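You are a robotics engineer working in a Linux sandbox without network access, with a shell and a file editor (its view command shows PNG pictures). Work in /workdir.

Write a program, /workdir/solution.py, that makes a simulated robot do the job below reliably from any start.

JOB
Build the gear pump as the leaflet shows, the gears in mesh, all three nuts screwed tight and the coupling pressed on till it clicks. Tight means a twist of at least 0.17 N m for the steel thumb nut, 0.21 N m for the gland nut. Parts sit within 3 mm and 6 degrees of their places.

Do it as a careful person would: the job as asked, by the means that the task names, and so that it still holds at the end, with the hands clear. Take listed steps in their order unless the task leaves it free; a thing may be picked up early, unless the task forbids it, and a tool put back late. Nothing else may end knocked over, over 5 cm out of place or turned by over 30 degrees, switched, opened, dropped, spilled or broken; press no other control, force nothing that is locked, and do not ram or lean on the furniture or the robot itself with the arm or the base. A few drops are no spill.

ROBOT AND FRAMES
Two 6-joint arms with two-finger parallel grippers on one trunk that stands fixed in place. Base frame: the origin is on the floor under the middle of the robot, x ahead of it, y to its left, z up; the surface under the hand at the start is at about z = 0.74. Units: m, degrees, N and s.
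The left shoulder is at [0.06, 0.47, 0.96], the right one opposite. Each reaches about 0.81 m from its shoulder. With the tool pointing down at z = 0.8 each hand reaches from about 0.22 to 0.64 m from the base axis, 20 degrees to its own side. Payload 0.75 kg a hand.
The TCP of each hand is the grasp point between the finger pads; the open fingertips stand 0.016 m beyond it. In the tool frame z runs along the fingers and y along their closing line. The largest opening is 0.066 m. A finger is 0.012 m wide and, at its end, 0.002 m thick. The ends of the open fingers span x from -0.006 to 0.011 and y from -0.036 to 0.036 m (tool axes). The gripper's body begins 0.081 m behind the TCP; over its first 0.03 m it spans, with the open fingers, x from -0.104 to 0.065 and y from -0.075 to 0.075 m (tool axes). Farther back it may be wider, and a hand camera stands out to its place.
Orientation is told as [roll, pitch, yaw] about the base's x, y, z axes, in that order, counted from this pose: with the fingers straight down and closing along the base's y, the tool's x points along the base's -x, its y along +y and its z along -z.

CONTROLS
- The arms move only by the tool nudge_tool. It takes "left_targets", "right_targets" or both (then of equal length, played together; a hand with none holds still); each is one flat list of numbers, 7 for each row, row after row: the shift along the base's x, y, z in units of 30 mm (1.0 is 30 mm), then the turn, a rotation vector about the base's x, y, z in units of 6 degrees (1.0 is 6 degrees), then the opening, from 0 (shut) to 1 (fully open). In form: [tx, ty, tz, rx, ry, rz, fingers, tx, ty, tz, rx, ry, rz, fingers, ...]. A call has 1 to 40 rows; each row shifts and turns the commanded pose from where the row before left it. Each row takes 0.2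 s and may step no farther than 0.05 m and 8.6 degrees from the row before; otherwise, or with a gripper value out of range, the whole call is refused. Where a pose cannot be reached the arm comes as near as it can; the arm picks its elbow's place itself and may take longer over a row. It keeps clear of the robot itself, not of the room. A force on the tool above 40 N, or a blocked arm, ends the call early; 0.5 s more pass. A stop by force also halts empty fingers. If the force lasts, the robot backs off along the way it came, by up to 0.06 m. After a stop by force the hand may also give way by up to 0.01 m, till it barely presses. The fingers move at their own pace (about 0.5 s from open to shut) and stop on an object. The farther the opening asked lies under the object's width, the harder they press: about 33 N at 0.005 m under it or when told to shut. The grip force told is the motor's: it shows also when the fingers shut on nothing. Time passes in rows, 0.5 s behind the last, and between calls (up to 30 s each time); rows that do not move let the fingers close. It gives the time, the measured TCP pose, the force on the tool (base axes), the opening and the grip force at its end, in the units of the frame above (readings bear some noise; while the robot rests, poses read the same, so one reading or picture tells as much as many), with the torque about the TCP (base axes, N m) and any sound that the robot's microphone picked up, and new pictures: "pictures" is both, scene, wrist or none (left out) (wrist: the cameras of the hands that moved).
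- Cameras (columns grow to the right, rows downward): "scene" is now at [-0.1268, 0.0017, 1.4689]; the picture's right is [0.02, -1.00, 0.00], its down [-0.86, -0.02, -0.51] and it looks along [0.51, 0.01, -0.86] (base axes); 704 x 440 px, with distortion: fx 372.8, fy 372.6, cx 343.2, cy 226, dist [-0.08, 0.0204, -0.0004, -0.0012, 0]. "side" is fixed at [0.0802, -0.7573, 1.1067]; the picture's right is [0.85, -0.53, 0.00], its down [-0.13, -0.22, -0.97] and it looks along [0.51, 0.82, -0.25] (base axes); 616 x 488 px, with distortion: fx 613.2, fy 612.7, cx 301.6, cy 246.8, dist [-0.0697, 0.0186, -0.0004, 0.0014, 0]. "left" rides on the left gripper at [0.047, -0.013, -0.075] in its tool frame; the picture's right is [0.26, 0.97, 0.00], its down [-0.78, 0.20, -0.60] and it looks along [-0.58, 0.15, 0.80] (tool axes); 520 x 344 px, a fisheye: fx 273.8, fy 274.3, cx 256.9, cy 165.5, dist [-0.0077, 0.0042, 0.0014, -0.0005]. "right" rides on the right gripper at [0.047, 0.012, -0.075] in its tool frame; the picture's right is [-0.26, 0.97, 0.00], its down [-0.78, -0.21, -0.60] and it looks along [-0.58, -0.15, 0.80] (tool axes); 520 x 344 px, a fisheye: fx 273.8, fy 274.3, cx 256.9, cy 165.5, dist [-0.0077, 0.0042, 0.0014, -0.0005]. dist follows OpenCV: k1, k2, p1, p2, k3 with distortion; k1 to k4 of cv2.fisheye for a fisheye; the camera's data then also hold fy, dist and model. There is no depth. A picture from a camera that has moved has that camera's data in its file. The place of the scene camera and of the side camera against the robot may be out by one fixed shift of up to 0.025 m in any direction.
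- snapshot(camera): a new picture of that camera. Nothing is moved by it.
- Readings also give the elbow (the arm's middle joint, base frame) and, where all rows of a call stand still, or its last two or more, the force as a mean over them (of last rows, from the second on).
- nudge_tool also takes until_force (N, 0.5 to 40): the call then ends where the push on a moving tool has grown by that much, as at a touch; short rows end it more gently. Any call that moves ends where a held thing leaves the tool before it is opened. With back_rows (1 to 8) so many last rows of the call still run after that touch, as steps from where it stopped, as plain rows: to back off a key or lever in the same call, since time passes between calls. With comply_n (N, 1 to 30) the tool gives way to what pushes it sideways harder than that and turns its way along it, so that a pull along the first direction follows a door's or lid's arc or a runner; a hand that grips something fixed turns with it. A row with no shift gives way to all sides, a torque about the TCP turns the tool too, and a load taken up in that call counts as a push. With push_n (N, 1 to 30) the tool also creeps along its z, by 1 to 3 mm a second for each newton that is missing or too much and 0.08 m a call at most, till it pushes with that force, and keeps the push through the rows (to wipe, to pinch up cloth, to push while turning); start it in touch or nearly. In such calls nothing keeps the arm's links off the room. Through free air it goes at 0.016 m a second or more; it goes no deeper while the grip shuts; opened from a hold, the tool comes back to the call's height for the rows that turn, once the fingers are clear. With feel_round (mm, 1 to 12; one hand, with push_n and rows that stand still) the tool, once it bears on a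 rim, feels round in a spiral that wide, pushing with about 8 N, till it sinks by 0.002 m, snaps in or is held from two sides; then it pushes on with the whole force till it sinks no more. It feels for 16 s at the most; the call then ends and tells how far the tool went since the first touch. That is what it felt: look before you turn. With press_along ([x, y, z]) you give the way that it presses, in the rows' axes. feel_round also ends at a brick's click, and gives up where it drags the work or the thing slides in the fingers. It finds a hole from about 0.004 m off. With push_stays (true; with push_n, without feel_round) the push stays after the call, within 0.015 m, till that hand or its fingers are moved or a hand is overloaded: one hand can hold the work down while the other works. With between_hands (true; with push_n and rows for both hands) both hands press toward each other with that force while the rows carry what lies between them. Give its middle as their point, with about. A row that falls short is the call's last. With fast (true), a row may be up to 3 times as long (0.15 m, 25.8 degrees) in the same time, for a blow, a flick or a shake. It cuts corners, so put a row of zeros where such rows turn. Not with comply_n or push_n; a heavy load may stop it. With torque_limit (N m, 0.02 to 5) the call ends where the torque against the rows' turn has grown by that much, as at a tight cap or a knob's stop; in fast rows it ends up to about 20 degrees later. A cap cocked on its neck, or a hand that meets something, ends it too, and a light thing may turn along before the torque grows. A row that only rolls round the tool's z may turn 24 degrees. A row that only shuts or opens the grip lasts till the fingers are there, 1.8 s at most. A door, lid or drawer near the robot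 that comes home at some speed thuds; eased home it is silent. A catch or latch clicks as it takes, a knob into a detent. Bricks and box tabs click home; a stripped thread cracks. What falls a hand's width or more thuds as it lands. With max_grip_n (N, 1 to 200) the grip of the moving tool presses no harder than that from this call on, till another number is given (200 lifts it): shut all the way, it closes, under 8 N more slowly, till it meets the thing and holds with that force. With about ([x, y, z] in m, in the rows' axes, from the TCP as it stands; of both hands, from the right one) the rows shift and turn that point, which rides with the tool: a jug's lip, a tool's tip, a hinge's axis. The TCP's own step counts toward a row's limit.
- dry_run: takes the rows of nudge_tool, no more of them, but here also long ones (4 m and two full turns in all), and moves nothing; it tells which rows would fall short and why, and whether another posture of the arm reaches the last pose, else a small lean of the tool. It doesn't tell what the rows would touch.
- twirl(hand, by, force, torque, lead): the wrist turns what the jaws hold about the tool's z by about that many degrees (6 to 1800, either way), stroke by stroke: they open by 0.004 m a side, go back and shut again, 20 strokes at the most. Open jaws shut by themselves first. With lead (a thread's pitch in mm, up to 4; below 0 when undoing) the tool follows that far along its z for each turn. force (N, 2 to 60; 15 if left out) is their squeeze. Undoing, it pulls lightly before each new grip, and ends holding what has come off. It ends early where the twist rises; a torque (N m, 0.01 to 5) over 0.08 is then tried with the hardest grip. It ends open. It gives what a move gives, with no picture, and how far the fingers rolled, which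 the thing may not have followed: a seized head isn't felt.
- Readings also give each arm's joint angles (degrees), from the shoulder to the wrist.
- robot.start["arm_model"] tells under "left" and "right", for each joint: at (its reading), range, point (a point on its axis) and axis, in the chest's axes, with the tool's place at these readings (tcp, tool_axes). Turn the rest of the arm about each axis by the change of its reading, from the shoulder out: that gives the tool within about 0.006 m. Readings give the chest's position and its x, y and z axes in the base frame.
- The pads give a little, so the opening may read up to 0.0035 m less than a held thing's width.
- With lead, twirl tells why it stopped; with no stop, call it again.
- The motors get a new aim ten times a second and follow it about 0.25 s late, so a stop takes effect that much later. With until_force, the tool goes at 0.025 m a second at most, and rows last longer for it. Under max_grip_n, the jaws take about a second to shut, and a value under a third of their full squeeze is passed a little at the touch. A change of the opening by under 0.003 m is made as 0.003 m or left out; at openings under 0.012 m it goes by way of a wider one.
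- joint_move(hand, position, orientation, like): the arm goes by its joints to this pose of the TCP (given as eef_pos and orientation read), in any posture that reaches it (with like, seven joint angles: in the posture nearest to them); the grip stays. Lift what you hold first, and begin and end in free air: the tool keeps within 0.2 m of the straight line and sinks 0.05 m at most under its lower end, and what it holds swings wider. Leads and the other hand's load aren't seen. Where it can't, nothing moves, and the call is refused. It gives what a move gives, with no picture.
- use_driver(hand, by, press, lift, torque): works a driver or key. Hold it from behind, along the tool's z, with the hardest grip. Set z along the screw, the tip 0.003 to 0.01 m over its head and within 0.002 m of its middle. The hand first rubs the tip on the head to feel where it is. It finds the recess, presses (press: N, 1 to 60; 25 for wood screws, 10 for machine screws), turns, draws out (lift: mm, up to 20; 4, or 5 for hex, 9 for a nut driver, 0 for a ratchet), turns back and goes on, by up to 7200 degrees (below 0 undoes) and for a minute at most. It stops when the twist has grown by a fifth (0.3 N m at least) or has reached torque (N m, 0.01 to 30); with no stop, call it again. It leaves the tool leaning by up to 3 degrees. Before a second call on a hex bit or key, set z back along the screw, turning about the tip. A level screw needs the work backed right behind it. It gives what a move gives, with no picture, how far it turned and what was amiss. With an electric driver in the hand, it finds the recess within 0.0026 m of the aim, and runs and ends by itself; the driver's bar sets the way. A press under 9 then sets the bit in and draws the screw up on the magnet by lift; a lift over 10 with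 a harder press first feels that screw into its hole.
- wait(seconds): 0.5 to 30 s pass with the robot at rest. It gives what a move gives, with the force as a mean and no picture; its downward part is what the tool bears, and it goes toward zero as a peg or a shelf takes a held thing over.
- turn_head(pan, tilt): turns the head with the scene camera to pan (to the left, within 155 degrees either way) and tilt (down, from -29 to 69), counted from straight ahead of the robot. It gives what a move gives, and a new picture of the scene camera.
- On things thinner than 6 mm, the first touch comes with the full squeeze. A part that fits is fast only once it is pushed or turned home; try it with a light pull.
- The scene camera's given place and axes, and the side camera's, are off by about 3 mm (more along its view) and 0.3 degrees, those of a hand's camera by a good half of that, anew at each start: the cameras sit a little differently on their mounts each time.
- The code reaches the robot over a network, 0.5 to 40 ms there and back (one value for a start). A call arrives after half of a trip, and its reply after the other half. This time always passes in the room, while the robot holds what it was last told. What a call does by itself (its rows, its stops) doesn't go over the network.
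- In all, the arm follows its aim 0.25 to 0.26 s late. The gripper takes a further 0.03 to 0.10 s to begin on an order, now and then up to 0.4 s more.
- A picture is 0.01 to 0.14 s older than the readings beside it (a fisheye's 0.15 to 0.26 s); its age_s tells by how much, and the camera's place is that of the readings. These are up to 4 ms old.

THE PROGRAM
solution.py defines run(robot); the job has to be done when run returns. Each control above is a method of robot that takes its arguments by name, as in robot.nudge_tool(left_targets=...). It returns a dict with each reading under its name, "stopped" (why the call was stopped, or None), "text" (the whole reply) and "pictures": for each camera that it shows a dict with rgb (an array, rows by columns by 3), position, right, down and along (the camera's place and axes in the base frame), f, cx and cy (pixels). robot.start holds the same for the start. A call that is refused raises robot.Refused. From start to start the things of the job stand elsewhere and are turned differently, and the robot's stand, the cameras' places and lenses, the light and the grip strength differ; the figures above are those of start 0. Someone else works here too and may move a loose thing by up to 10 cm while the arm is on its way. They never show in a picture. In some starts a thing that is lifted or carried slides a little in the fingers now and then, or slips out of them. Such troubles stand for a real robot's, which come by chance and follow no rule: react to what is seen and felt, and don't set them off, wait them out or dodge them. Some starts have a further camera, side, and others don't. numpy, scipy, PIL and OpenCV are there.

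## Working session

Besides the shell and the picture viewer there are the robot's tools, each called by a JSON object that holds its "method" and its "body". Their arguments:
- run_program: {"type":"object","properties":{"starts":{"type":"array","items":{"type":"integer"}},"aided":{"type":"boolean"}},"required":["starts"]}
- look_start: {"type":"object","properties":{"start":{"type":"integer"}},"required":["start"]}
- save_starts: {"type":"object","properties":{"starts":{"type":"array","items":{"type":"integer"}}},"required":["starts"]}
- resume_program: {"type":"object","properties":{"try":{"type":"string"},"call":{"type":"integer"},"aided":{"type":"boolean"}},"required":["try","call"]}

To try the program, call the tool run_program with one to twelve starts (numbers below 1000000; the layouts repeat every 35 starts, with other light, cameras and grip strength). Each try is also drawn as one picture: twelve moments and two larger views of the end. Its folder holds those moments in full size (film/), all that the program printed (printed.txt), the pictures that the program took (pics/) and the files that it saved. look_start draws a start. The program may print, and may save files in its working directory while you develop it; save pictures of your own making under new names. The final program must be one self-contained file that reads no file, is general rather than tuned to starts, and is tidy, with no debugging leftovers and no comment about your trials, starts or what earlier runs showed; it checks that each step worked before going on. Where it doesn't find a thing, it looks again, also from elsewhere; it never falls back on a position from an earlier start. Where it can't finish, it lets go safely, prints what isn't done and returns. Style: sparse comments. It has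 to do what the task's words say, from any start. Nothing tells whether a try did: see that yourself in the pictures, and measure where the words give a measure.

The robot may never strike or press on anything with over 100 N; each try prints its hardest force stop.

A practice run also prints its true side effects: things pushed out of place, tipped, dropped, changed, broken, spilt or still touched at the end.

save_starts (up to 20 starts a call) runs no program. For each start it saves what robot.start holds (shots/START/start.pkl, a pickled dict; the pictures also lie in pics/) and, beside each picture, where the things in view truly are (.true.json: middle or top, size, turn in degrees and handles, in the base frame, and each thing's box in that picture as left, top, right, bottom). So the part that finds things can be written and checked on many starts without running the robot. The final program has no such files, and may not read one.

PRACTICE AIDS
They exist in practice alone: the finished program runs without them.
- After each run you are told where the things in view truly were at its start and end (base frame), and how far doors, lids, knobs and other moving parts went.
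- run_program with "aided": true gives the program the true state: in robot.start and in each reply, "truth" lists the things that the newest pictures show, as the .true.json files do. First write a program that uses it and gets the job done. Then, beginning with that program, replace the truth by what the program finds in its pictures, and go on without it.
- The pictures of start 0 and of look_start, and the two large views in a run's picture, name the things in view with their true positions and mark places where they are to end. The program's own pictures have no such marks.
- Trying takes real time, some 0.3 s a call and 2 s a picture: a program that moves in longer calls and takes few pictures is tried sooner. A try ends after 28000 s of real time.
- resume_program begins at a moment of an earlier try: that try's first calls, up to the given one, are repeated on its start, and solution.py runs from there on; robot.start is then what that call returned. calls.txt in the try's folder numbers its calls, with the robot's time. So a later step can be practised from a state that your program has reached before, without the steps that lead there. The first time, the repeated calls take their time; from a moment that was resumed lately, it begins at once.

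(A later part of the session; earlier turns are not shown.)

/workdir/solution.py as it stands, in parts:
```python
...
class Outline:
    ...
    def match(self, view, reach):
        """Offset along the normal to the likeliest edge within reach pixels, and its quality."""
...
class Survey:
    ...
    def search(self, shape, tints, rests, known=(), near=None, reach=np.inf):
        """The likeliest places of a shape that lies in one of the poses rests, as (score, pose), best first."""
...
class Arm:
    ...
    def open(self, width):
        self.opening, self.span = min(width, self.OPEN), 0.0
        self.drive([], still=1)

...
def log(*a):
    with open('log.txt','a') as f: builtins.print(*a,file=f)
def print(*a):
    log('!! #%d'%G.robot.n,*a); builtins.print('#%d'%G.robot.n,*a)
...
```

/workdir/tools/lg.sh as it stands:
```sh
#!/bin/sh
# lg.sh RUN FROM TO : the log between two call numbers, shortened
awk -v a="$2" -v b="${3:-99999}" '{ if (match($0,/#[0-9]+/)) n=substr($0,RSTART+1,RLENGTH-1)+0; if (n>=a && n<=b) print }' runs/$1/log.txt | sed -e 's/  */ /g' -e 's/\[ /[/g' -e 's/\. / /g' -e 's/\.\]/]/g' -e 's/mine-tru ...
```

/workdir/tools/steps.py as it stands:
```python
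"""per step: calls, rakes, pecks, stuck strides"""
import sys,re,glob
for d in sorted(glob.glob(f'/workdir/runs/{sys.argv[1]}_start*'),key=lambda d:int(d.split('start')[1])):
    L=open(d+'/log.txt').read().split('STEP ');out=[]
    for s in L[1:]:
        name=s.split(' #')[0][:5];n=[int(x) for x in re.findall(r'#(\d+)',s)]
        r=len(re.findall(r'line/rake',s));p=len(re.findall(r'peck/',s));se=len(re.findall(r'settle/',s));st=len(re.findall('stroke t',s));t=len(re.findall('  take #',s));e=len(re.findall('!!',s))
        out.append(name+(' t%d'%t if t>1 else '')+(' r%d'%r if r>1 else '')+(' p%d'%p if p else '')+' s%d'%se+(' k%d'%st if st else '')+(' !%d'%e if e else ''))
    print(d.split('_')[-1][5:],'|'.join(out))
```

{"method": "run_program", "body": {"starts": [9,17,18,19,20,21,22,23,24,25,26,27], "aided": true}}

```text
start 9: the program ran to its end; ended at 1692 s after 1083 calls; force stops 0; side effects: none; picture: runs/048_start9/film.png
truly, at the start (base frame, m): dowel pin middle [0.585, 0.25, 0.76], turned -90.0 degrees; dowel pin middle [0.585, 0.202, 0.76], turned -90.0 degrees; carbon bush middle [0.383, 0.06, 0.747], turned -71.0 degrees; carbon bush middle [0.497, 0.18, 0.747], turned -57.0 degrees; gear case middle [0.51, -0.162, 0.748], turned -99.0 degrees; drive gear middle [0.585, 0.364, 0.785], turned -79.0 degrees; idler gear middle [0.585, 0.304, 0.766], turned -79.0 degrees; pump cover middle [0.659, -0.118, 0.752], turned -117.0 degrees; shaft seal middle [0.54, 0.246, 0.747], turned -86.0 degrees; steel thumb nut middle [0.403, -0.087, 0.75], turned -111.0 degrees; steel thumb nut middle [0.354, -0.116, 0.75], turned -119.0 degrees; gland nut middle [0.397, -0.288, 0.75], turned -64.0 degrees; shaft coupling middle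 [0.379, 0.324, 0.752], turned -74.0 degrees
truly, at the end (base frame, m): dowel pin middle [0.589, 0.066, 0.786], turned 169.0 degrees; dowel pin middle [0.589, -0.006, 0.787], turned -172.0 degrees; carbon bush middle [0.575, 0.018, 0.775], turned 26.0 degrees; carbon bush middle [0.575, 0.043, 0.775], turned 22.0 degrees; gear case middle [0.575, 0.03, 0.79], turned -90.0 degrees; drive gear middle [0.575, 0.043, 0.811], turned -45.0 degrees; idler gear middle [0.575, 0.018, 0.792], turned -11.0 degrees; pump cover middle [0.575, 0.03, 0.81], turned -90.0 degrees; shaft seal middle [0.575, 0.042, 0.824], turned -139.0 degrees; steel thumb nut middle [0.575, 0.084, 0.818], turned -108.0 degrees; steel thumb nut middle [0.575, -0.024, 0.818], turned 133.0 degrees; gland nut middle [0.575, 0.042, 0.825], turned 22.0 degrees; shaft coupling middle [0.575, 0.043, 0.851], turned -29.0 degrees
#1083 the pump is built

start 17: the program ran to its end; ended at 1638 s after 1040 calls; force stops 0; side effects: none; picture: runs/048_start17/film.png
truly, at the start (base frame, m): dowel pin middle [0.585, 0.25, 0.76], turned -90.0 degrees; dowel pin middle [0.585, 0.202, 0.76], turned -90.0 degrees; carbon bush middle [0.516, 0.186, 0.747], turned -94.0 degrees; carbon bush middle [0.506, 0.236, 0.747], turned -82.0 degrees; gear case middle [0.524, -0.186, 0.748], turned -87.0 degrees; drive gear middle [0.585, 0.364, 0.785], turned -79.0 degrees; idler gear middle [0.585, 0.304, 0.766], turned -79.0 degrees; pump cover middle [0.646, -0.174, 0.752], turned -102.0 degrees; shaft seal middle [0.437, 0.231, 0.747], turned -85.0 degrees; steel thumb nut middle [0.396, -0.137, 0.75], turned -53.0 degrees; steel thumb nut middle [0.512, -0.085, 0.75], turned -109.0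 degrees; gland nut middle [0.437, -0.232, 0.75], turned -74.0 degrees; shaft coupling middle [0.555, 0.413, 0.752], turned -68.0 degrees
truly, at the end (base frame, m): dowel pin middle [0.589, 0.066, 0.786], turned 169.0 degrees; dowel pin middle [0.589, -0.006, 0.786], turned 173.0 degrees; carbon bush middle [0.575, 0.043, 0.775], turned -9.0 degrees; carbon bush middle [0.575, 0.018, 0.775], turned -112.0 degrees; gear case middle [0.575, 0.031, 0.79], turned -90.0 degrees; drive gear middle [0.575, 0.043, 0.811], turned -52.0 degrees; idler gear middle [0.575, 0.018, 0.792], turned -149.0 degrees; pump cover middle [0.575, 0.031, 0.81], turned -90.0 degrees; shaft seal middle [0.575, 0.043, 0.824], turned -34.0 degrees; steel thumb nut middle [0.575, -0.024, 0.818], turned -38.0 degrees; steel thumb nut middle [0.575, 0.084, 0.818], turned -32.0 degrees; gland nut middle [0.575, 0.043, 0.825], turned 150.0 degrees; shaft coupling middle [0.575, 0.043, 0.851], turned -45.0 degrees
#1040 the pump is built

start 18: the program ran to its end; ended at 1759 s after 1121 calls; force stops 0; side effects: none; picture: runs/048_start18/film.png
truly, at the start (base frame, m): dowel pin middle [0.585, 0.25, 0.76], turned -90.0 degrees; dowel pin middle [0.585, 0.202, 0.76], turned -90.0 degrees; carbon bush middle [0.38, 0.135, 0.747], turned -66.0 degrees; carbon bush middle [0.502, 0.164, 0.747], turned -86.0 degrees; gear case middle [0.515, -0.126, 0.748], turned -80.0 degrees; drive gear middle [0.585, 0.364, 0.785], turned -79.0 degrees; idler gear middle [0.585, 0.304, 0.766], turned -79.0 degrees; pump cover middle [0.655, -0.089, 0.752], turned -118.0 degrees; shaft seal middle [0.397, 0.287, 0.747], turned -109.0 degrees; steel thumb nut middle [0.437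, -0.1, 0.75], turned -117.0 degrees; steel thumb nut middle [0.358, -0.131, 0.75], turned -65.0 degrees; gland nut middle [0.496, -0.268, 0.75], turned -113.0 degrees; shaft coupling middle [0.456, 0.318, 0.752], turned -117.0 degrees
truly, at the end (base frame, m): dowel pin middle [0.589, 0.066, 0.787], turned 169.0 degrees; dowel pin middle [0.589, -0.006, 0.787], turned 178.0 degrees; carbon bush middle [0.575, 0.042, 0.775], turned -113.0 degrees; carbon bush middle [0.575, 0.017, 0.775], turned -155.0 degrees; gear case middle [0.574, 0.03, 0.79], turned -90.0 degrees; drive gear middle [0.575, 0.042, 0.811], turned -174.0 degrees; idler gear middle [0.574, 0.017, 0.792], turned 11.0 degrees; pump cover middle [0.574, 0.03, 0.81], turned -90.0 degrees; shaft seal middle [0.574, 0.042, 0.824], turned 177.0 degrees; steel thumb nut middle [0.575, 0.084, 0.818], turned -120.0 degrees; steel thumb nut middle [0.575, -0.024, 0.818], turned -155.0 degrees; gland nut middle [0.574, 0.042, 0.825], turned 0.0 degrees; shaft coupling middle [0.575, 0.042, 0.851], turned 160.0 degrees
#50 bush: the bush isn't where it was
#398 cover: the cover hangs askew
#423 cover: the cover hangs askew
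#1121 the pump is built

start 19: the program ran to its end; ended at 1757 s after 1107 calls; force stops 0; side effects: none; picture: runs/048_start19/film.png
truly, at the start (base frame, m): dowel pin middle [0.585, 0.25, 0.76], turned -90.0 degrees; dowel pin middle [0.585, 0.202, 0.76], turned -90.0 degrees; carbon bush middle [0.515, 0.189, 0.747], turned -92.0 degrees; carbon bush middle [0.463, 0.187, 0.747], turned -111.0 degrees; gear case middle [0.516, -0.19, 0.748], turned -100.0 degrees; drive gear middle [0.585, 0.364, 0.785], turned -79.0 degrees; idler gear middle [0.585, 0.304, 0.766], turned -79.0 degrees; pump cover middle [0.614, -0.134, 0.752], turned -88.0 degrees; shaft seal middle [0.513, 0.319, 0.747], turned -88.0 degrees; steel thumb nut middle [0.419, -0.052, 0.75], turned -64.0 degrees; steel thumb nut middle [0.347, -0.089, 0.75], turned -86.0 degrees; gland nut middle [0.388, -0.242, 0.75], turned -72.0 degrees; shaft coupling middle [0.432, 0.327, 0.752], turned -57.0 degrees
truly, at the end (base frame, m): dowel pin middle [0.589, 0.066, 0.786], turned 169.0 degrees; dowel pin middle [0.589, -0.006, 0.786], turned 173.0 degrees; carbon bush middle [0.575, 0.018, 0.775], turned 180.0 degrees; carbon bush middle [0.575, 0.042, 0.775], turned -29.0 degrees; gear case middle [0.575, 0.03, 0.79], turned -90.0 degrees; drive gear middle [0.575, 0.043, 0.811], turned -51.0 degrees; idler gear middle [0.575, 0.018, 0.792], turned -148.0 degrees; pump cover middle [0.575, 0.03, 0.81], turned -90.0 degrees; shaft seal middle [0.575, 0.043, 0.824], turned -54.0 degrees; steel thumb nut middle [0.575, 0.084, 0.818], turned -53.0 degrees; steel thumb nut middle [0.575, -0.024, 0.818], turned 144.0 degrees; gland nut middle [0.575, 0.042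, 0.825], turned 149.0 degrees; shaft coupling middle [0.575, 0.043, 0.851], turned -20.0 degrees
#50 bush: the bush isn't where it was
#417 cover: the cover hangs askew
#443 cover: the cover hangs askew
#1107 the pump is built

start 20: the program ran to its end; ended at 1555 s after 1002 calls; force stops 0; side effects: none; picture: runs/048_start20/film.png
truly, at the start (base frame, m): dowel pin middle [0.585, 0.25, 0.76], turned -90.0 degrees; dowel pin middle [0.585, 0.202, 0.76], turned -90.0 degrees; carbon bush middle [0.539, 0.224, 0.747], turned -92.0 degrees; carbon bush middle [0.473, 0.138, 0.747], turned -60.0 degrees; gear case middle [0.491, -0.116, 0.748], turned -95.0 degrees; drive gear middle [0.585, 0.364, 0.785], turned -79.0 degrees; idler gear middle [0.585, 0.304, 0.766], turned -79.0 degrees; pump cover middle [0.682, -0.185, 0.752], turned -77.0 degrees; shaft seal middle [0.53, 0.35, 0.747], turned -55.0 degrees; steel thumb nut middle [0.36, -0.013, 0.75], turned -124.0 degrees; steel thumb nut middle [0.557, -0.128, 0.75], turned -52.0 degrees; gland nut middle [0.372, -0.157, 0.75], turned -112.0 degrees; shaft coupling middle [0.39, 0.236, 0.752], turned -115.0 degrees
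truly, at the end (base frame, m): dowel pin middle [0.589, 0.066, 0.787], turned 169.0 degrees; dowel pin middle [0.589, -0.006, 0.787], turned 169.0 degrees; carbon bush middle [0.575, 0.018, 0.775], turned -139.0 degrees; carbon bush middle [0.575, 0.043, 0.775], turned 12.0 degrees; gear case middle [0.575, 0.03, 0.79], turned -90.0 degrees; drive gear middle [0.574, 0.043, 0.811], turned -56.0 degrees; idler gear middle [0.575, 0.018, 0.792], turned -144.0 degrees; pump cover middle [0.574, 0.031, 0.81], turned -90.0 degrees; shaft seal middle [0.574, 0.043, 0.824], turned -22.0 degrees; steel thumb nut middle [0.575, 0.084, 0.818], turned -79.0 degrees; steel thumb nut middle [0.575, -0.024, 0.818], turned -40.0 degrees; gland nut middle [0.574, 0.043, 0.825], turned -109.0 degrees; shaft coupling middle [0.574, 0.043, 0.851], turned -63.0 degrees
#433 cover: the cover sticks
#1002 the pump is built

start 21: the program ran to its end; ended at 1670 s after 1058 calls; force stops 0; side effects: none; picture: runs/048_start21/film.png
truly, at the start (base frame, m): dowel pin middle [0.585, 0.25, 0.76], turned -90.0 degrees; dowel pin middle [0.585, 0.202, 0.76], turned -90.0 degrees; carbon bush middle [0.514, 0.07, 0.747], turned -98.0 degrees; carbon bush middle [0.481, 0.253, 0.747], turned -59.0 degrees; gear case middle [0.503, -0.169, 0.748], turned -81.0 degrees; drive gear middle [0.585, 0.364, 0.785], turned -79.0 degrees; idler gear middle [0.585, 0.304, 0.766], turned -79.0 degrees; pump cover middle [0.627, -0.14, 0.752], turned -126.0 degrees; shaft seal middle [0.457, 0.188, 0.747], turned -84.0 degrees; steel thumb nut middle [0.394, -0.072, 0.75], turned -57.0 degrees; steel thumb nut middle [0.299, -0.057, 0.75], turned -67.0 degrees; gland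 nut middle [0.389, -0.262, 0.75], turned -92.0 degrees; shaft coupling middle [0.406, 0.277, 0.752], turned -60.0 degrees
truly, at the end (base frame, m): dowel pin middle [0.589, 0.066, 0.786], turned 169.0 degrees; dowel pin middle [0.589, -0.006, 0.786], turned -171.0 degrees; carbon bush middle [0.575, 0.042, 0.775], turned -114.0 degrees; carbon bush middle [0.575, 0.018, 0.775], turned -138.0 degrees; gear case middle [0.575, 0.03, 0.79], turned -90.0 degrees; drive gear middle [0.575, 0.042, 0.811], turned -168.0 degrees; idler gear middle [0.575, 0.017, 0.792], turned -137.0 degrees; pump cover middle [0.575, 0.03, 0.81], turned -90.0 degrees; shaft seal middle [0.575, 0.042, 0.824], turned -144.0 degrees; steel thumb nut middle [0.575, -0.024, 0.818], turned -44.0 degrees; steel thumb nut middle [0.575, 0.084, 0.818], turned 27.0 degrees; gland nut middle [0.575, 0.042, 0.825], turned 135.0 degrees; shaft coupling middle [0.575, 0.042, 0.851], turned -132.0 degrees
#367 cover: the cover hangs askew
#1058 the pump is built

start 22: the program ran to its end; ended at 1589 s after 1046 calls; force stops 0; side effects: none; picture: runs/048_start22/film.png
truly, at the start (base frame, m): dowel pin middle [0.585, 0.25, 0.76], turned -90.0 degrees; dowel pin middle [0.585, 0.202, 0.76], turned -90.0 degrees; carbon bush middle [0.514, 0.076, 0.747], turned -128.0 degrees; carbon bush middle [0.502, 0.183, 0.747], turned -112.0 degrees; gear case middle [0.524, -0.128, 0.748], turned -97.0 degrees; drive gear middle [0.585, 0.364, 0.785], turned -79.0 degrees; idler gear middle [0.585, 0.304, 0.766], turned -79.0 degrees; pump cover middle [0.687, -0.199, 0.752], turned -87.0 degrees; shaft seal middle [0.391, 0.236, 0.747], turned -96.0 degrees; steel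 thumb nut middle [0.443, -0.073, 0.75], turned -93.0 degrees; steel thumb nut middle [0.454, -0.162, 0.75], turned -92.0 degrees; gland nut middle [0.34, -0.124, 0.75], turned -57.0 degrees; shaft coupling middle [0.438, 0.305, 0.752], turned -74.0 degrees
truly, at the end (base frame, m): dowel pin middle [0.589, 0.066, 0.786], turned 169.0 degrees; dowel pin middle [0.589, -0.006, 0.787], turned -178.0 degrees; carbon bush middle [0.575, 0.043, 0.775], turned -138.0 degrees; carbon bush middle [0.575, 0.018, 0.775], turned -176.0 degrees; gear case middle [0.574, 0.03, 0.79], turned -90.0 degrees; drive gear middle [0.575, 0.043, 0.811], turned -170.0 degrees; idler gear middle [0.575, 0.018, 0.792], turned 8.0 degrees; pump cover middle [0.574, 0.031, 0.81], turned -90.0 degrees; shaft seal middle [0.574, 0.043, 0.824], turned -165.0 degrees; steel thumb nut middle [0.575, 0.084, 0.818], turned -106.0 degrees; steel thumb nut middle [0.575, -0.024, 0.818], turned -168.0 degrees; gland nut middle [0.574, 0.043, 0.825], turned -37.0 degrees; shaft coupling middle [0.574, 0.043, 0.851], turned -151.0 degrees
#1046 the pump is built

start 23: the program ran to its end; ended at 1684 s after 1064 calls; force stops 0; side effects: none; picture: runs/048_start23/film.png
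truly, at the start (base frame, m): dowel pin middle [0.585, 0.25, 0.76], turned -90.0 degrees; dowel pin middle [0.585, 0.202, 0.76], turned -90.0 degrees; carbon bush middle [0.52, 0.169, 0.747], turned -85.0 degrees; carbon bush middle [0.372, 0.152, 0.747], turned -51.0 degrees; gear case middle [0.499, -0.11, 0.748], turned -96.0 degrees; drive gear middle [0.585, 0.364, 0.785], turned -79.0 degrees; idler gear middle [0.585, 0.304, 0.766], turned -79.0 degrees; pump cover middle [0.62, -0.143, 0.752], turned -67.0 degrees; shaft seal middle [0.448, 0.185, 0.747], turned -97.0 degrees; steel thumb nut middle [0.392, -0.067, 0.75], turned -56.0 degrees; steel thumb nut middle [0.481, -0.237, 0.75], turned -116.0 degrees; gland nut middle [0.362, -0.176, 0.75], turned -90.0 degrees; shaft coupling middle [0.377, 0.323, 0.752], turned -77.0 degrees
truly, at the end (base frame, m): dowel pin middle [0.589, 0.066, 0.787], turned 169.0 degrees; dowel pin middle [0.589, -0.006, 0.786], turned 168.0 degrees; carbon bush middle [0.575, 0.018, 0.775], turned -147.0 degrees; carbon bush middle [0.575, 0.042, 0.775], turned 52.0 degrees; gear case middle [0.575, 0.03, 0.79], turned -90.0 degrees; drive gear middle [0.575, 0.042, 0.811], turned -54.0 degrees; idler gear middle [0.575, 0.017, 0.792], turned -147.0 degrees; pump cover middle [0.575, 0.03, 0.81], turned -90.0 degrees; shaft seal middle [0.575, 0.042, 0.824], turned -41.0 degrees; steel thumb nut middle [0.575, 0.084, 0.818], turned -41.0 degrees; steel thumb nut middle [0.575, -0.024, 0.818], turned -77.0 degrees; gland nut middle [0.575, 0.042, 0.825], turned 121.0 degrees; shaft coupling middle [0.575, 0.042, 0.851], turned -33.0 degrees
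#245 gear case: the left hand holds nothing
#1064 the pump is built

start 24: the program ran to its end; ended at 1606 s after 1037 calls; force stops 0; side effects: none; picture: runs/048_start24/film.png
truly, at the start (base frame, m): dowel pin middle [0.585, 0.25, 0.76], turned -90.0 degrees; dowel pin middle [0.585, 0.202, 0.76], turned -90.0 degrees; carbon bush middle [0.491, 0.107, 0.747], turned -65.0 degrees; carbon bush middle [0.357, 0.176, 0.747], turned -129.0 degrees; gear case middle [0.5, -0.224, 0.748], turned -89.0 degrees; drive gear middle [0.585, 0.364, 0.785], turned -79.0 degrees; idler gear middle [0.585, 0.304, 0.766], turned -79.0 degrees; pump cover middle [0.613, -0.142, 0.752], turned -124.0 degrees; shaft seal middle [0.465, 0.252, 0.747], turned -98.0 degrees; steel thumb nut middle [0.473, -0.01, 0.75], turned -93.0 degrees; steel thumb nut middle [0.354, -0.067, 0.75], turned -116.0 degrees; gland nut middle [0.427, -0.243, 0.75], turned -59.0 degrees; shaft coupling middle [0.431, 0.33, 0.752], turned -101.0 degrees
truly, at the end (base frame, m): dowel pin middle [0.589, 0.066, 0.787], turned 169.0 degrees; dowel pin middle [0.589, -0.006, 0.787], turned -176.0 degrees; carbon bush middle [0.575, 0.042, 0.775], turned 35.0 degrees; carbon bush middle [0.575, 0.018, 0.775], turned -33.0 degrees; gear case middle [0.574, 0.03, 0.79], turned -90.0 degrees; drive gear middle [0.575, 0.042, 0.811], turned -49.0 degrees; idler gear middle [0.575, 0.017, 0.792], turned -7.0 degrees; pump cover middle [0.574, 0.03, 0.81], turned -90.0 degrees; shaft seal middle [0.574, 0.042, 0.824], turned -44.0 degrees; steel thumb nut middle [0.575, 0.084, 0.818], turned -104.0 degrees; steel thumb nut middle [0.575, -0.024, 0.818], turned 127.0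 degrees; gland nut middle [0.574, 0.042, 0.825], turned 20.0 degrees; shaft coupling middle [0.575, 0.042, 0.851], turned -61.0 degrees
#1037 the pump is built

start 25: the program ran to its end; ended at 1728 s after 1089 calls; force stops 0; side effects: none; picture: runs/048_start25/film.png
truly, at the start (base frame, m): dowel pin middle [0.585, 0.25, 0.76], turned -90.0 degrees; dowel pin middle [0.585, 0.202, 0.76], turned -90.0 degrees; carbon bush middle [0.417, 0.08, 0.747], turned -70.0 degrees; carbon bush middle [0.434, 0.151, 0.747], turned -68.0 degrees; gear case middle [0.513, -0.233, 0.748], turned -91.0 degrees; drive gear middle [0.585, 0.364, 0.785], turned -79.0 degrees; idler gear middle [0.585, 0.304, 0.766], turned -79.0 degrees; pump cover middle [0.61, -0.232, 0.752], turned -105.0 degrees; shaft seal middle [0.435, 0.187, 0.747], turned -93.0 degrees; steel thumb nut middle [0.355, -0.062, 0.75], turned -111.0 degrees; steel thumb nut middle [0.487, -0.077, 0.75], turned -55.0 degrees; gland nut middle [0.351, -0.196, 0.75], turned -71.0 degrees; shaft coupling middle [0.397, 0.3, 0.752], turned -120.0 degrees
truly, at the end (base frame, m): dowel pin middle [0.589, 0.066, 0.786], turned 168.0 degrees; dowel pin middle [0.589, -0.006, 0.786], turned -171.0 degrees; carbon bush middle [0.575, 0.042, 0.775], turned 6.0 degrees; carbon bush middle [0.575, 0.018, 0.775], turned 10.0 degrees; gear case middle [0.575, 0.031, 0.79], turned -90.0 degrees; drive gear middle [0.575, 0.043, 0.811], turned -41.0 degrees; idler gear middle [0.575, 0.018, 0.792], turned -15.0 degrees; pump cover middle [0.575, 0.03, 0.81], turned -90.0 degrees; shaft seal middle [0.575, 0.043, 0.824], turned -24.0 degrees; steel thumb nut middle [0.575, 0.084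, 0.818], turned -81.0 degrees; steel thumb nut middle [0.575, -0.024, 0.818], turned -41.0 degrees; gland nut middle [0.575, 0.042, 0.825], turned 3.0 degrees; shaft coupling middle [0.575, 0.043, 0.851], turned -65.0 degrees
#372 cover: the cover hangs askew
#397 cover: the cover hangs askew
#1089 the pump is built

start 26: the program ran to its end; ended at 1759 s after 1130 calls; force stops 0; side effects: none; picture: runs/048_start26/film.png
truly, at the start (base frame, m): dowel pin middle [0.585, 0.25, 0.76], turned -90.0 degrees; dowel pin middle [0.585, 0.202, 0.76], turned -90.0 degrees; carbon bush middle [0.428, 0.165, 0.747], turned -88.0 degrees; carbon bush middle [0.451, 0.218, 0.747], turned -103.0 degrees; gear case middle [0.493, -0.145, 0.748], turned -97.0 degrees; drive gear middle [0.585, 0.364, 0.785], turned -79.0 degrees; idler gear middle [0.585, 0.304, 0.766], turned -79.0 degrees; pump cover middle [0.638, -0.204, 0.752], turned -98.0 degrees; shaft seal middle [0.522, 0.306, 0.747], turned -98.0 degrees; steel thumb nut middle [0.382, -0.003, 0.75], turned -67.0 degrees; steel thumb nut middle [0.406, -0.221, 0.75], turned -118.0 degrees; gland nut middle [0.354, -0.24, 0.75], turned -79.0 degrees; shaft coupling middle [0.411, 0.271, 0.752], turned -73.0 degrees
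truly, at the end (base frame, m): dowel pin middle [0.589, 0.066, 0.787], turned 169.0 degrees; dowel pin middle [0.589, -0.006, 0.787], turned -169.0 degrees; carbon bush middle [0.575, 0.042, 0.775], turned 1.0 degrees; carbon bush middle [0.575, 0.018, 0.775], turned -25.0 degrees; gear case middle [0.574, 0.031, 0.79], turned -90.0 degrees; drive gear middle [0.575, 0.042, 0.811], turned -34.0 degrees; idler gear middle [0.574, 0.017, 0.792], turned -126.0 degrees; pump cover middle [0.574, 0.03, 0.81], turned -90.0 degrees; shaft seal middle [0.574, 0.042, 0.824], turned -40.0 degrees; steel thumb nut middle [0.575, -0.024, 0.818], turned -164.0 degrees; steel thumb nut middle [0.575, 0.084, 0.818], turned -34.0 degrees; gland nut middle [0.574, 0.042, 0.825], turned 4.0 degrees; shaft coupling middle [0.574, 0.042, 0.851], turned -15.0 degrees
#392 cover: the cover hangs askew
#474 thumb nut: the thumb nut isn't where it was
#1130 the pump is built

start 27: the program ran to its end; ended at 1568 s after 1007 calls; force stops 0; side effects: none; picture: runs/048_start27/film.png
truly, at the start (base frame, m): dowel pin middle [0.585, 0.25, 0.76], turned -90.0 degrees; dowel pin middle [0.585, 0.202, 0.76], turned -90.0 degrees; carbon bush middle [0.438, 0.193, 0.747], turned -102.0 degrees; carbon bush middle [0.547, 0.132, 0.747], turned -103.0 degrees; gear case middle [0.502, -0.207, 0.748], turned -89.0 degrees; drive gear middle [0.585, 0.364, 0.785], turned -79.0 degrees; idler gear middle [0.585, 0.304, 0.766], turned -79.0 degrees; pump cover middle [0.651, -0.185, 0.752], turned -119.0 degrees; shaft seal middle [0.482, 0.225, 0.747], turned -104.0 degrees; steel thumb nut middle [0.399, -0.043, 0.75], turned -79.0 degrees; steel thumb nut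 middle [0.56, -0.256, 0.75], turned -109.0 degrees; gland nut middle [0.544, -0.32, 0.75], turned -98.0 degrees; shaft coupling middle [0.411, 0.236, 0.752], turned -58.0 degrees
truly, at the end (base frame, m): dowel pin middle [0.589, 0.066, 0.787], turned 169.0 degrees; dowel pin middle [0.589, -0.006, 0.787], turned -171.0 degrees; carbon bush middle [0.575, 0.018, 0.775], turned -157.0 degrees; carbon bush middle [0.575, 0.042, 0.775], turned -32.0 degrees; gear case middle [0.575, 0.03, 0.79], turned -90.0 degrees; drive gear middle [0.575, 0.042, 0.811], turned -164.0 degrees; idler gear middle [0.575, 0.017, 0.792], turned -143.0 degrees; pump cover middle [0.575, 0.03, 0.81], turned -90.0 degrees; shaft seal middle [0.575, 0.042, 0.824], turned -170.0 degrees; steel thumb nut middle [0.575, 0.084, 0.818], turned -116.0 degrees; steel thumb nut middle [0.575, -0.024, 0.818], turned -171.0 degrees; gland nut middle [0.575, 0.042, 0.825], turned -3.0 degrees; shaft coupling middle [0.575, 0.042, 0.851], turned -120.0 degrees
#1007 the pump is built
```

```bash
cd /workdir; cp -r src src_048; python3 tools/steps.py 048; for n in 9 17 18 19 20 21 22 23 24 25 26 27; do echo "== $n"; awk '/^STEP cover/{f=1} /^STEP thumb/{f=0} f' runs/048_start$n/log.txt | grep -E "take #|drag #|held cover|!!|put_down" | sed -e 's/  */ /g' -e 's/mine-true.*//' -e 's/TRUE at/T/' -e 's/pic [0-9]*//' -e 's/fit //' | awk '/take/{print;k=0;next} /held/{if(k++<1)print;next} {print}' | cut -c1-150; done
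```

```text
9 bush s0|bush s0|dowel s5|dowel s1|gear  t2 s7|drive s2|idler s3|cover t3 p4 s9|thumb s1 k50|thumb s1 k51|seal r2 s16|gland t2 s4 k37|coupl s4 !1
17 bush s0|bush s0|dowel s2|dowel s2|gear  t2 p2 s7|drive s2|idler s3|cover t3 p4 s13|thumb s1 k56|thumb t2 s1 k40|seal s7|gland t2 s4 k33|coupl s3 !1
18 bush t2 s0 !1|bush s0|dowel s2|dowel s5|gear  t3 p2 s6|drive s4|idler s2|cover t5 p4 s10 !2|thumb s2 k59|thumb s2 k45|seal s8|gland t2 s6 k37|coupl s4 !1
19 bush t2 s0 !1|bush s0|dowel s2|dowel r2 s2|gear  t2 p2 s7|drive s2|idler r2 s2|cover t5 p2 s9 !2|thumb s2 k48|thumb s1 k43|seal s7|gland t2 s6 k33|coupl s1 !1
20 bush s0|bush s0|dowel s3|dowel s2|gear  t2 p2 s12|drive s2|idler s2|cover t3 p6 s26 !1|thumb s2 k51|thumb s2 k37|seal s8|gland s6 k26|coupl s4 !1
21 bush s0|bush s0|dowel s2|dowel s1|gear  t2 p2 s7|drive s3|idler s3|cover t4 p4 s10 !1|thumb s1 k54|thumb s2 k46|seal s8|gland t2 s5 k37|coupl s5 !1
22 bush s0|bush s0|dowel r2 s9|dowel s2|gear  t3 s6|drive s3|idler s2|cover t3 p4 s9|thumb s2 k60|thumb s1 k38|seal s7|gland s4 k33|coupl s3 !1
23 bush s0|bush s0|dowel s3|dowel s1|gear  t4 s6 !1|drive s2|idler r2 s5|cover t3 p2 s11|thumb s1 k50|thumb s1 k44|seal s6|gland t2 s4 k34|coupl s0 !1
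24 bush s0|bush s0|dowel s1|dowel s2|gear  t2 p2 s10|drive s3|idler s2|cover t3 p2 s10|thumb s1 k48|thumb s2 k47|seal s6|gland t2 s6 k37|coupl s5 !1
25 bush s0|bush s0|dowel s3|dowel s1|gear  t2 s8|drive s3|idler s2|cover t5 p2 s14 !2|thumb s2 k51|thumb s1 k45|seal s7|gland t2 s6 k37|coupl s5 !1
26 bush s0|bush s0|dowel r2 s5|dowel s2|gear  t2 s8|drive s2|idler s4|cover t4 p4 s9 !1|thumb t2 s1 k54 !1|thumb t2 s2 k48|seal s11|gland t2 s5 k37|coupl s4 !1
27 bush s0|bush s0|dowel s1|dowel s1|gear  t2 s6|drive s4|idler s4|cover t3 p2 s11|thumb s1 k43|thumb s1 k43|seal s9|gland t2 s4 k39|coupl s4 !1
== 9
 drag #343 cover [ 644.5 -115.9 -27. ]
 take #343 cover right heading 43 lean 48 put None [ 644.5 -115.9 -27. ]
 take #367 cover right heading 58 lean 35 put None [ 522. -255.9 -31.7]
 #381 held cover [ 0.1 0.1 -0.1 -0.1 0.1 0. ] 0.63 195  near 0.63 far 0.62 lean 34.8 T [ -33. -285.] foot 55 tilt 1 yaw -122.0 | 
 put_down #381 cover
 take #396 cover left heading -29 lean 40 put None [362.4 15.2 19.3]
 #410 held cover [-0.1 -0.1 0.1 0. -0.1 0.3] 0.75 273  near 0.75 far 0.75 lean 40.3 T [-197. -17.] foot 54 tilt 1 yaw -70.0 | 
== 17
 drag #338 cover [ 640.9 -186.3 -11.8]
 take #338 cover right heading 58 lean 35 put None [ 640.9 -186.3 -11.8]
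 take #360 cover right heading 97 lean 35 put None [ 539.7 -237.5 -15.2]
 #375 held cover [-0.8 1.6 -1.9 6.5 3.2 3.1] 0.39 103  near 0.19 far 0.39 lean 27.6 T [ -28. -253.] foot 30 tilt 16 yaw -100.0 | 
 put_down #375 cover
 take #390 cover left heading -28 lean 40 put None [361.4 -0.1 19.8]
 #404 held cover [-0.1 -0. 0.1 -0.3 -0.2 0.1] 0.73 259  near 0.73 far 0.74 lean 40.3 T [-207. -17.] foot 53 tilt 1 yaw -70.0 | 
== 18
 drag #357 cover [652.8 -71. -28. ]
 take #357 cover right heading 42 lean 42 put None [652.8 -71. -28. ]
 take #380 cover right heading 110 lean 35 put None [ 541.9 -210.2 -1.5]
 #394 held cover [-1. 0.3 -0.9 -0.4 2. 2.1] 0.26 68  near 0.26 far 0.32 lean 35.3 T [ -29. -257.] foot 32 tilt 15 yaw -86.0 | 
!! #398 cover: the cover hangs askew
 take #405 cover right heading 118 lean 35 put None [ 541.2 -206.7 5.5]
 #419 held cover [-1.1 0.4 -1.2 -0.9 1.9 1.6] 0.25 65  near 0.25 far 0.30 lean 35.3 T [ -31. -254.] foot 33 tilt 15 yaw -79.0 | 
!! #423 cover: the cover hangs askew
 take #430 cover right heading 102 lean 35 put None [ 540.6 -203.1 12.5]
 #444 held cover [-0. 0.2 -0.1 0.1 -0. 0.1] 0.61 186  near 0.61 far 0.61 lean 35.2 T [ -31. -253.] foot 53 tilt 1 yaw -77.0 | 
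 put_down #444 cover
 take #460 cover left heading -29 lean 40 put None [362.1 31. 19.3]
 #474 held cover [-0.2 -0. 0.1 0.1 0. 0.3] 0.74 262  near 0.74 far 0.75 lean 40.1 T [-210. -20.] foot 54 tilt 1 yaw -70.0 | 
== 19
 drag #377 cover [ 612.4 -124.5 1.8]
 take #377 cover right heading 57 lean 35 put None [ 612.4 -124.5 1.8]
 take #399 cover right heading 114 lean 35 put None [ 519.1 -181.1 2.2]
 #413 held cover [-0.9 0.1 -1.3 -2.2 1.5 2.2] 0.29 72  near 0.29 far 0.34 lean 35.0 T [ -51. -218.] foot 31 tilt 15 yaw -82.0 | 
!! #417 cover: the cover hangs askew
 take #424 cover right heading 121 lean 35 put None [ 517.4 -178.2 9.1]
 #439 held cover [-0.7 0.3 -0.7 -1.5 1.5 2.1] 0.28 69  near 0.28 far 0.37 lean 35.3 T [ -56. -217.] foot 35 tilt 13 yaw -75.0 | 
!! #443 cover: the cover hangs askew
 take #450 cover right heading 105 lean 35 put None [ 517.7 -174.1 15.3]
 #466 held cover [ 0.1 0. -0.1 0.1 -0. -0.2] 0.61 183  near 0.61 far 0.61 lean 35.0 T [ -55. -214.] foot 52 tilt 0 yaw -75.0 | 
 put_down #466 cover
 take #481 cover left heading -29 lean 40 put None [360.4 30.7 19.5]
 #495 held cover [-0.1 -0.1 0.1 -0.1 -0.1 0.2] 0.78 280  near 0.78 far 0.78 lean 40.4 T [-215. -11.] foot 53 tilt 0 yaw -70.0 | 
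== 20
 drag #346 cover [ 672.2 -176.2 13.8]
 take #346 cover right heading 59 lean 48 put None [ 672.2 -176.2 13.8]
 take #368 cover right heading 105 lean 35 put None [ 547.1 -233.1 14.6]
 #382 held cover [ 0. 0.2 -0.1 0.1 0.1 0. ] 0.58 178  near 0.58 far 0.58 lean 34.9 T [ -16. -271.] foot 54 tilt 0 yaw -76.0 | 
 put_down #382 cover
 take #397 cover left heading -28 lean 40 put None [375.7 58.6 19.8]
 #411 held cover [-0. -0.1 0. 0.1 -0. 0.1] 0.78 284  near 0.78 far 0.78 lean 40.6 T [-190. 20.] foot 53 tilt 0 yaw -70.0 | 
!! #433 cover: the cover sticks
== 21
 drag #327 cover [ 628.1 -127.7 -36.1]
 take #327 cover right heading 9 lean 35 put None [ 628.1 -127.7 -36.1]
 take #349 cover right heading 79 lean 35 put None [ 521.5 -189.6 -33.1]
 #363 held cover [-0.9 1.6 -1. 9.9 4. 4.4] 0.36 99  near 0.18 far 0.36 lean 24.4 T [ -51. -229.] foot 29 tilt 17 yaw -117.0 | 
!! #367 cover: the cover hangs askew
 take #374 cover right heading 86 lean 35 put None [ 522.6 -185.8 -26.2]
 #388 held cover [-0.9 1.9 -2.2 7. 3. 3.6] 0.35 95  near 0.19 far 0.35 lean 27.6 T [ -51. -227.] foot 29 tilt 17 yaw -111.0 | 
 put_down #388 cover
 take #404 cover left heading -28 lean 40 put None [377.4 31.5 19.6]
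 #418 held cover [-0. -0. 0. 0.1 0. 0.3] 0.74 270  near 0.74 far 0.73 lean 40.5 T [-197. -12.] foot 53 tilt 0 yaw -70.0 | 
== 22
 drag #376 cover [ 675.8 -198. 2.3]
 take #376 cover right heading 47 lean 42 put None [ 675.8 -198. 2.3]
 take #399 cover right heading 93 lean 35 put None [ 543.9 -255.2 2.9]
 #413 held cover [-0.1 0.1 0. 0.2 -0. 0.2] 0.70 217  near 0.70 far 0.71 lean 34.8 T [ -18. -287.] foot 51 tilt 0 yaw -86.0 | 
 put_down #413 cover
 take #428 cover left heading -29 lean 40 put None [345.2 16.3 19.1]
 #442 held cover [-0.1 -0. 0. 0.2 0. 0.3] 0.81 288  near 0.81 far 0.81 lean 40.2 T [-218. -18.] foot 54 tilt 0 yaw -70.0 | 
== 23
 drag #390 cover [ 614.9 -139.1 22.8]
 take #390 cover right heading 68 lean 42 put None [ 614.9 -139.1 22.8]
 take #412 cover right heading 113 lean 35 put None [ 521.9 -194.3 22.8]
 #426 held cover [ 0. 0.2 -0.1 0. 0. 0. ] 0.57 175  near 0.57 far 0.57 lean 35.2 T [ -48. -228.] foot 54 tilt 0 yaw -68.0 | 
 put_down #426 cover
 take #441 cover left heading -29 lean 40 put None [361.7 29.4 19.4]
 #456 held cover [-0. -0.1 0.1 -0.2 -0.1 0.2] 0.76 271  near 0.76 far 0.76 lean 40.2 T [-208. -8.] foot 52 tilt 1 yaw -70.0 | 
== 24
 drag #340 cover [ 602.4 -128.5 -34.5]
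 take #340 cover right heading 55 lean 35 put None [ 602.4 -128.5 -34.5]
 take #361 cover right heading 77 lean 35 put None [ 508.5 -185.4 -35. ]
 #375 held cover [ 0. -0.1 -0. 0.3 0. 0. ] 0.72 192  near 0.72 far 0.72 lean 34.8 T [ -53. -229.] foot 52 tilt 0 yaw -124.0 | 
 put_down #375 cover
 take #390 cover left heading -29 lean 40 put None [360.9 28.9 19.5]
 #404 held cover [-0.1 -0. 0. 0.1 -0. 0.2] 0.85 303  near 0.85 far 0.85 lean 40.6 T [-205. -17.] foot 53 tilt 0 yaw -70.0 | 
== 25
 drag #333 cover [ 604.3 -239.4 -14.6]
 take #333 cover right heading 75 lean 35 put None [ 604.3 -239.4 -14.6]
 take #354 cover right heading 98 lean 35 put None [ 549.4 -262.9 -14.4]
 #368 held cover [-1. 0.4 -0.8 0.6 2.2 2.1] 0.27 71  near 0.27 far 0.36 lean 35.1 T [ -17. -284.] foot 33 tilt 15 yaw -99.0 | 
!! #372 cover: the cover hangs askew
 take #379 cover right heading 104 lean 35 put None [ 551.1 -258.8 -8.1]
 #393 held cover [-0.8 0.4 -0.7 1.6 2.3 2.4] 0.25 66  near 0.25 far 0.33 lean 35.1 T [ -15. -279.] foot 32 tilt 15 yaw -92.0 | 
!! #397 cover: the cover hangs askew
 take #404 cover right heading 88 lean 35 put None [ 554.7 -255.1 -1.8]
 #419 held cover [0. 0.1 0. 0.2 0.1 0.1] 0.61 186  near 0.61 far 0.61 lean 34.8 T [ -12. -278.] foot 52 tilt 0 yaw -92.0 | 
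 put_down #419 cover
 take #434 cover left heading -28 lean 40 put None [360.9 28.8 20. ]
 #448 held cover [-0.1 -0. 0.1 0.2 0.1 0.3] 0.76 268  near 0.76 far 0.76 lean 40.5 T [-208. 6.] foot 52 tilt 0 yaw -70.0 | 
== 26
 drag #352 cover [ 640.7 -194.1 -8.2]
 take #352 cover right heading 62 lean 35 put None [ 640.7 -194.1 -8.2]
 take #374 cover right heading 100 lean 35 put None [ 552.1 -233.9 -11.8]
 #388 held cover [-0.3 1.2 -1.5 10.2 5.5 4.1] 0.39 105  near 0.26 far 0.39 lean 23.5 T [ -24. -272.] foot 29 tilt 16 yaw -97.0 | 
!! #392 cover: the cover hangs askew
 take #399 cover right heading 64 lean 35 put None [ 553.3 -229.6 -5.6]
 #413 held cover [ 0.3 0.5 -0.2 8.3 -3.6 -3.6] 0.70 230  near 0.22 far 0.70 lean 26.1 T [ -25. -267.] foot 39 tilt 9 yaw -98.0 | 
 put_down #413 cover
 take #428 cover left heading -28 lean 40 put None [361.7 103.2 19.8]
 #442 held cover [-0.1 -0. 0. 0.1 0. 0.2] 0.78 271  near 0.78 far 0.78 lean 40.4 T [-216. 66.] foot 51 tilt 0 yaw -71.0 | 
== 27
 drag #327 cover [ 639.6 -175.6 -29.4]
 take #327 cover right heading 61 lean 42 put None [ 639.6 -175.6 -29.4]
 take #350 cover right heading 82 lean 35 put None [ 482.3 -138.8 -29.8]
 #365 held cover [-0.3 0.6 -0.1 7.6 3.7 1.6] 0.74 200  near 0.37 far 0.74 lean 27.1 T [ -78. -178.] foot 41 tilt 8 yaw -119.0 | 
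 put_down #365 cover
 take #381 cover left heading -23 lean 40 put None [345.6 65.4 25.3]
 #395 held cover [-0.1 0. 0.1 -0.1 0.1 0.2] 0.79 281  near 0.79 far 0.80 lean 40.5 T [-219. 25.] foot 52 tilt 0 yaw -65.0 | 
```

```bash
cd /workdir && cat > /tmp/t11.py <<'E'
import re,glob,collections
R=collections.defaultdict(list)
for d in sorted(glob.glob('/workdir/runs/04[568]_start*')):
    t=None
    for l in open(d+'/log.txt'):
        m=re.match(r'\s+take #\d+ (cover|gear case) (\w+) heading (\S+) lean (\d+) put \S+ \[(.*)\]',l)
        if m:t=(m[1],m[2],round(float(m[3])-float(m[5].split()[2])),int(m[4]));continue
        if 'shut #' in l and t: sh=l.split('#')[1].split(' ',1)[1].strip()
        m=re.search(r'held (cover|gear case).*tilt (\d+)',l)
        if m and t:R[t[:2]+(int(round(t[2]/3)*3),t[3])].append(int(m[2]));t=None
for k in sorted(R):print(k,R[k])
E
python3 /tmp/t11.py; grep -n "grasps = " src_045/i_parts.py runs/046_start5/solution.py; tools/lg.sh 048_start20 411 470 | cut -c1-140
```

```text
('cover', 'left', -48, 40) [1, 0, 0, 0, 1, 0, 1, 0, 0, 1, 0, 0, 0, 0, 0, 0, 1, 1, 0, 0, 0, 0, 1, 0, 0, 0, 0, 1]
('cover', 'right', -45, 35) [0, 1, 0, 0]
('cover', 'right', 69, 35) [9]
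('cover', 'right', 90, 35) [0, 0, 0, 0, 0, 0, 0, 0, 0, 0, 1, 0, 0, 0, 0, 0, 1]
('cover', 'right', 111, 35) [16, 15, 15, 15, 13, 17, 17, 0, 15, 15, 16, 8]
('cover', 'right', 114, 35) [1, 2, 0]
('cover', 'right', 117, 35) [4]
('gear case', 'left', -90, 47) [0, 0, 0, 0, 5, 0, 0, 1, 0, 0, 0, 0, 0, 0, 0, 0, 0, 0, 1, 0, 0, 0, 0, 0, 0, 0, 0, 0, 0, 0, 0, 1, 0]
('gear case', 'right', 90, 32) [0, 1, 0, 0, 1, 0, 0, 0, 0, 0, 1, 0, 1, 1, 0, 0, 0, 1, 0, 1, 0, 0, 0, 0, 0, 0, 0, 0, 1]
('gear case', 'right', 90, 38) [1, 0]
src_045/i_parts.py:151:        grasps = sorted(((self.effort(arm, grasp, self.pose, cloud), grasp) for grasp in self.grasps), key=price)
src_045/i_parts.py:212:    grasps = [((0, 17), -90, 47)] + [((0, 0), turn, lean) for turn in (90, -90) for lean in (32, 38, 45)]
src_045/i_parts.py:249:    grasps = [(BORE, -48, 40), (BORE, 45, 42)] + [(BORE, turn, lean) for turn in (52, 65, 90, 115, -45, -80) for lean in (35, 42)]
runs/046_start5/solution.py:1654:        grasps = sorted(((self.effort(arm, grasp, self.pose, cloud), grasp) for grasp in self.grasps), key=price)
runs/046_start5/solution.py:1718:    grasps = [((0, 17), -90, 47)] + [((0, 0), turn, lean) for turn in (90, -90) for lean in (32, 38, 45)]
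runs/046_start5/solution.py:1755:    grasps = [(BORE, -48, 40), (BORE, 45, 42)] + [(BORE, turn, lean) for turn in (52, 65, 90, 115, -45, -80) for lean in (35, 42)]
 fit #411 held cover [-0 -0.1 0 0.1 -0 0.1] 0.78 284 pic 130 near 0.78 far 0.78 lean 40.6 T [-190 20] foot 53 tilt 0 yaw -70.0 | d [0.2 -0 -
 #414 line/hover [-2.6 -0.9 22 ] [0.2 -0.4 -0.2] F [2 -1 -0]
 fit #415 jig [-0.1 -0.6 -0.7 0.1 0.4 -0.4] 0.59 39 pic 131 ok
 fit #415 held cover [-0.1 0.1 -0 0 -0.1 0 ] 0.79 287 pic 132 near 0.79 far 0.78 lean 40.6 T [-3 1] foot 133 tilt 1 yaw -90.0 | d [0.2 0.1 0
 #416 line/hover [-2.5 -1.5 9.3] [-0 -0.4 0 ] F [2 -1 0]
 fit #417 jig [-0.1 -0.1 -2.3 -0.1 0.6 -0.5] 0.74 63 pic 133 ok
 fit #417 held cover [0.1 -0 -0.1 0 0.1 -0.1] 0.77 280 pic 134 near 0.77 far 0.77 lean 40.7 T [-3 1] foot 118 tilt 0 yaw -90.0 | d [0.3 -0.3
 #418 peck/engage [-1.1 -0.7 2.1] [-0.1 0.8 -0 ] F [-2 2 -1]
 #419 peck/engage [3.9 -0.4 1.8] [0.1 -1.9 0.1] F [13 -10 -1]
 #420 peck/engage [8.3 -0.8 0.3] [0 -4.1 -0.1] F [4 -2 5]
 #421 peck/engage [-2.8 -1.3 3.2] [-0 1.4 -0.2] F [-3 1 -7]
 #422 peck/engage [0.9 -0.2 2.9] [-0.2 -0.6 -0 ] F [12 -9 -1]
 #423 peck/engage [3.9 -0.2 -3.7] [-0.1 -2.6 0.1] F [3 -2 2]
 fit #424 held cover [-0.2 0.2 0.1 1.2 -0.6 -0.5] 0.16 59 pic 135 near 0.16 far 0.24 lean 40.7 T [1 -1] foot 86 tilt 15 yaw -89.0 | d [1.6 -
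 #425 settle/put_on [3 -0.4 -3.9] [0.1 -0.6 0.3] F [10 -8 -4]
 #426 settle/put_on [2.9 -0.4 -3.8] [0 -1.2 0.1] F [15 -12 -3]
 #427 settle/put_on [2 -0.1 -3.5] [0.1 -0.4 0.8] F [7 -6 -3]
 #428 settle/put_on [2.2 -0.6 -3.7] [-0.1 -0.6 -0.7] F [-2 2 2]
 #429 settle/put_on [4.9 -0.5 -3.8] [0.1 -0.8 0.3] F [3 -3 3]
 #430 settle/put_on [3.2 -0.9 -4 ] [-0.1 -0.9 -1.6] F [14 -12 -1]
 #431 settle/put_on [3.1 -0.8 -4.2] [0.4 -1 1.6] F [16 -12 -1]
 #432 settle/put_on [1.2 -0.9 -3.9] [0 -0.8 0.1] F [15 -13 -2]
 fit #433 held cover [-0.3 0.1 0.2 11.8 9.9 2.7] 0.73 268 pic 136 near 0.16 far 0.73 lean 56.1 T [-1 0] foot 88 tilt 14 yaw -89.0 | d [0.4 0
!! #433 cover: the cover sticks
 #434 settle/put_on [-0.7 -0.8 -11.8] [0.4 0.1 -0.1] F [0 1 -2]
 #435 settle/put_on [-1.5 -1.6 -18.6] [0.1 0.5 -0.2] F [0 0 -1]
 #436 settle/put_on [-1.1 -1.3 -22.8] [-0.1 -0 0 ] F [1 0 -1]
 #437 settle/put_on [-2.1 -1.1 -28.6] [0.1 0.4 -0.2] F [-3 3 1]
 #438 settle/put_on [-1 -1.1 -30.8] [-0.1 -0.1 0.1] F [-7 6 5]
 #439 settle/put_on [-1.7 0.1 -35.9] [-0.3 0.4 0.1] F [-5 4 3]
 #440 settle/put_on [-1 -0.1 -39.8] [-0.1 0.1 -0.1] F [-4 4 2]
 #441 settle/put_on [-0.7 0.3 -43.6] [0.1 -0.2 -0.1] F [1 -1 -1]
 #442 settle/put_on [-1.3 -0.3 -49.3] [-0.2 0.3 -0 ] F [-6 6 3]
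 #443 settle/put_on [-1.2 -0.1 -52.4] [-0 0.1 0 ] F [-4 3 3]
 #444 settle/put_on [-0.3 -0.1 -52.5] [-0.1 -0.2 0.2] F [-4 4 5]
 #445 settle/put_on [-0.1 -0.5 -52.4] [-0.2 -0.4 -0.2] F [2 -2 1]
 #446 settle/put_on [0.5 -0.3 -52.4] [-0.2 -0.5 0.3] F [-1 1 2]
 #447 settle/put_on [0.6 -0.4 -52.5] [-0.2 -0.4 -0.9] F [-1 2 2]
 #448 settle/put_on [1.7 0.1 -52.4] [0 -0 -0.1] F [-16 15 12]
 #449 settle/put_on [-0.2 0 -52.1] [-0.4 -0.1 -1.7] F [8 -6 -8]
 #450 settle/put_on [0.6 -0.9 -52.4] [0.1 -0.7 1.5] F [11 -8 -9]
 #451 settle/put_on [-1.1 -0.2 -52.2] [-0.1 -0.2 0.2] F [12 -10 -10]
 fit #452 held cover [-0.3 0.2 0.2 0.3 0 0.4] 0.66 213 pic 137 near 0.66 far 0.68 lean 56.3 T [-1 1] foot 58 tilt 0 yaw -90.0 | d [-0.2 -0.1
 release #452 cover
 fit #456 jig [-0.5 -0.3 -0.4 -0.1 0.2 -0.6] 0.73 19 pic 138 NO
 fit #456 height cover [-0.5 0.4 -0 -0.1 -0 -0.1] 0.64 172 pic 139 -> -0.0 T [-1 1] foot 58 tilt 0 yaw -90.0 | d [0.5 -0.6 -0.4]
STEP thumb nut #456 t664
 take #456 thumb nut right heading -25 lean 42 put 17 [548.8 -117.6 0 ]
 fit #463 spot thumb nut [-0.5 -1.6 -0.5 -0.1 0.2 0 ] 0.71 56 pic 140 ok T [-18 -158] foot 0 tilt 0 yaw -52.0 | d [1.2 0 -1.2]
 fit #466 spot thumb nut [-0.4 -0.4 0.5 -0 -0 -0 ] 0.71 70 pic 141 ok T [-18 -158] foot 0 tilt 0 yaw -52.0 | d [0.8 -0.4 -0.7]
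 fit #468 spot thumb nut [-0.2 0.3 0.5 -0 -0 -0 ] 0.68 67 pic 142 ok T [-18 -158] foot 0 tilt 0 yaw -52.0 | d [0.6 -0.1 -0.2]
 shut #469 [0.9 0.5 -0.1] w 20.7 32.6
```

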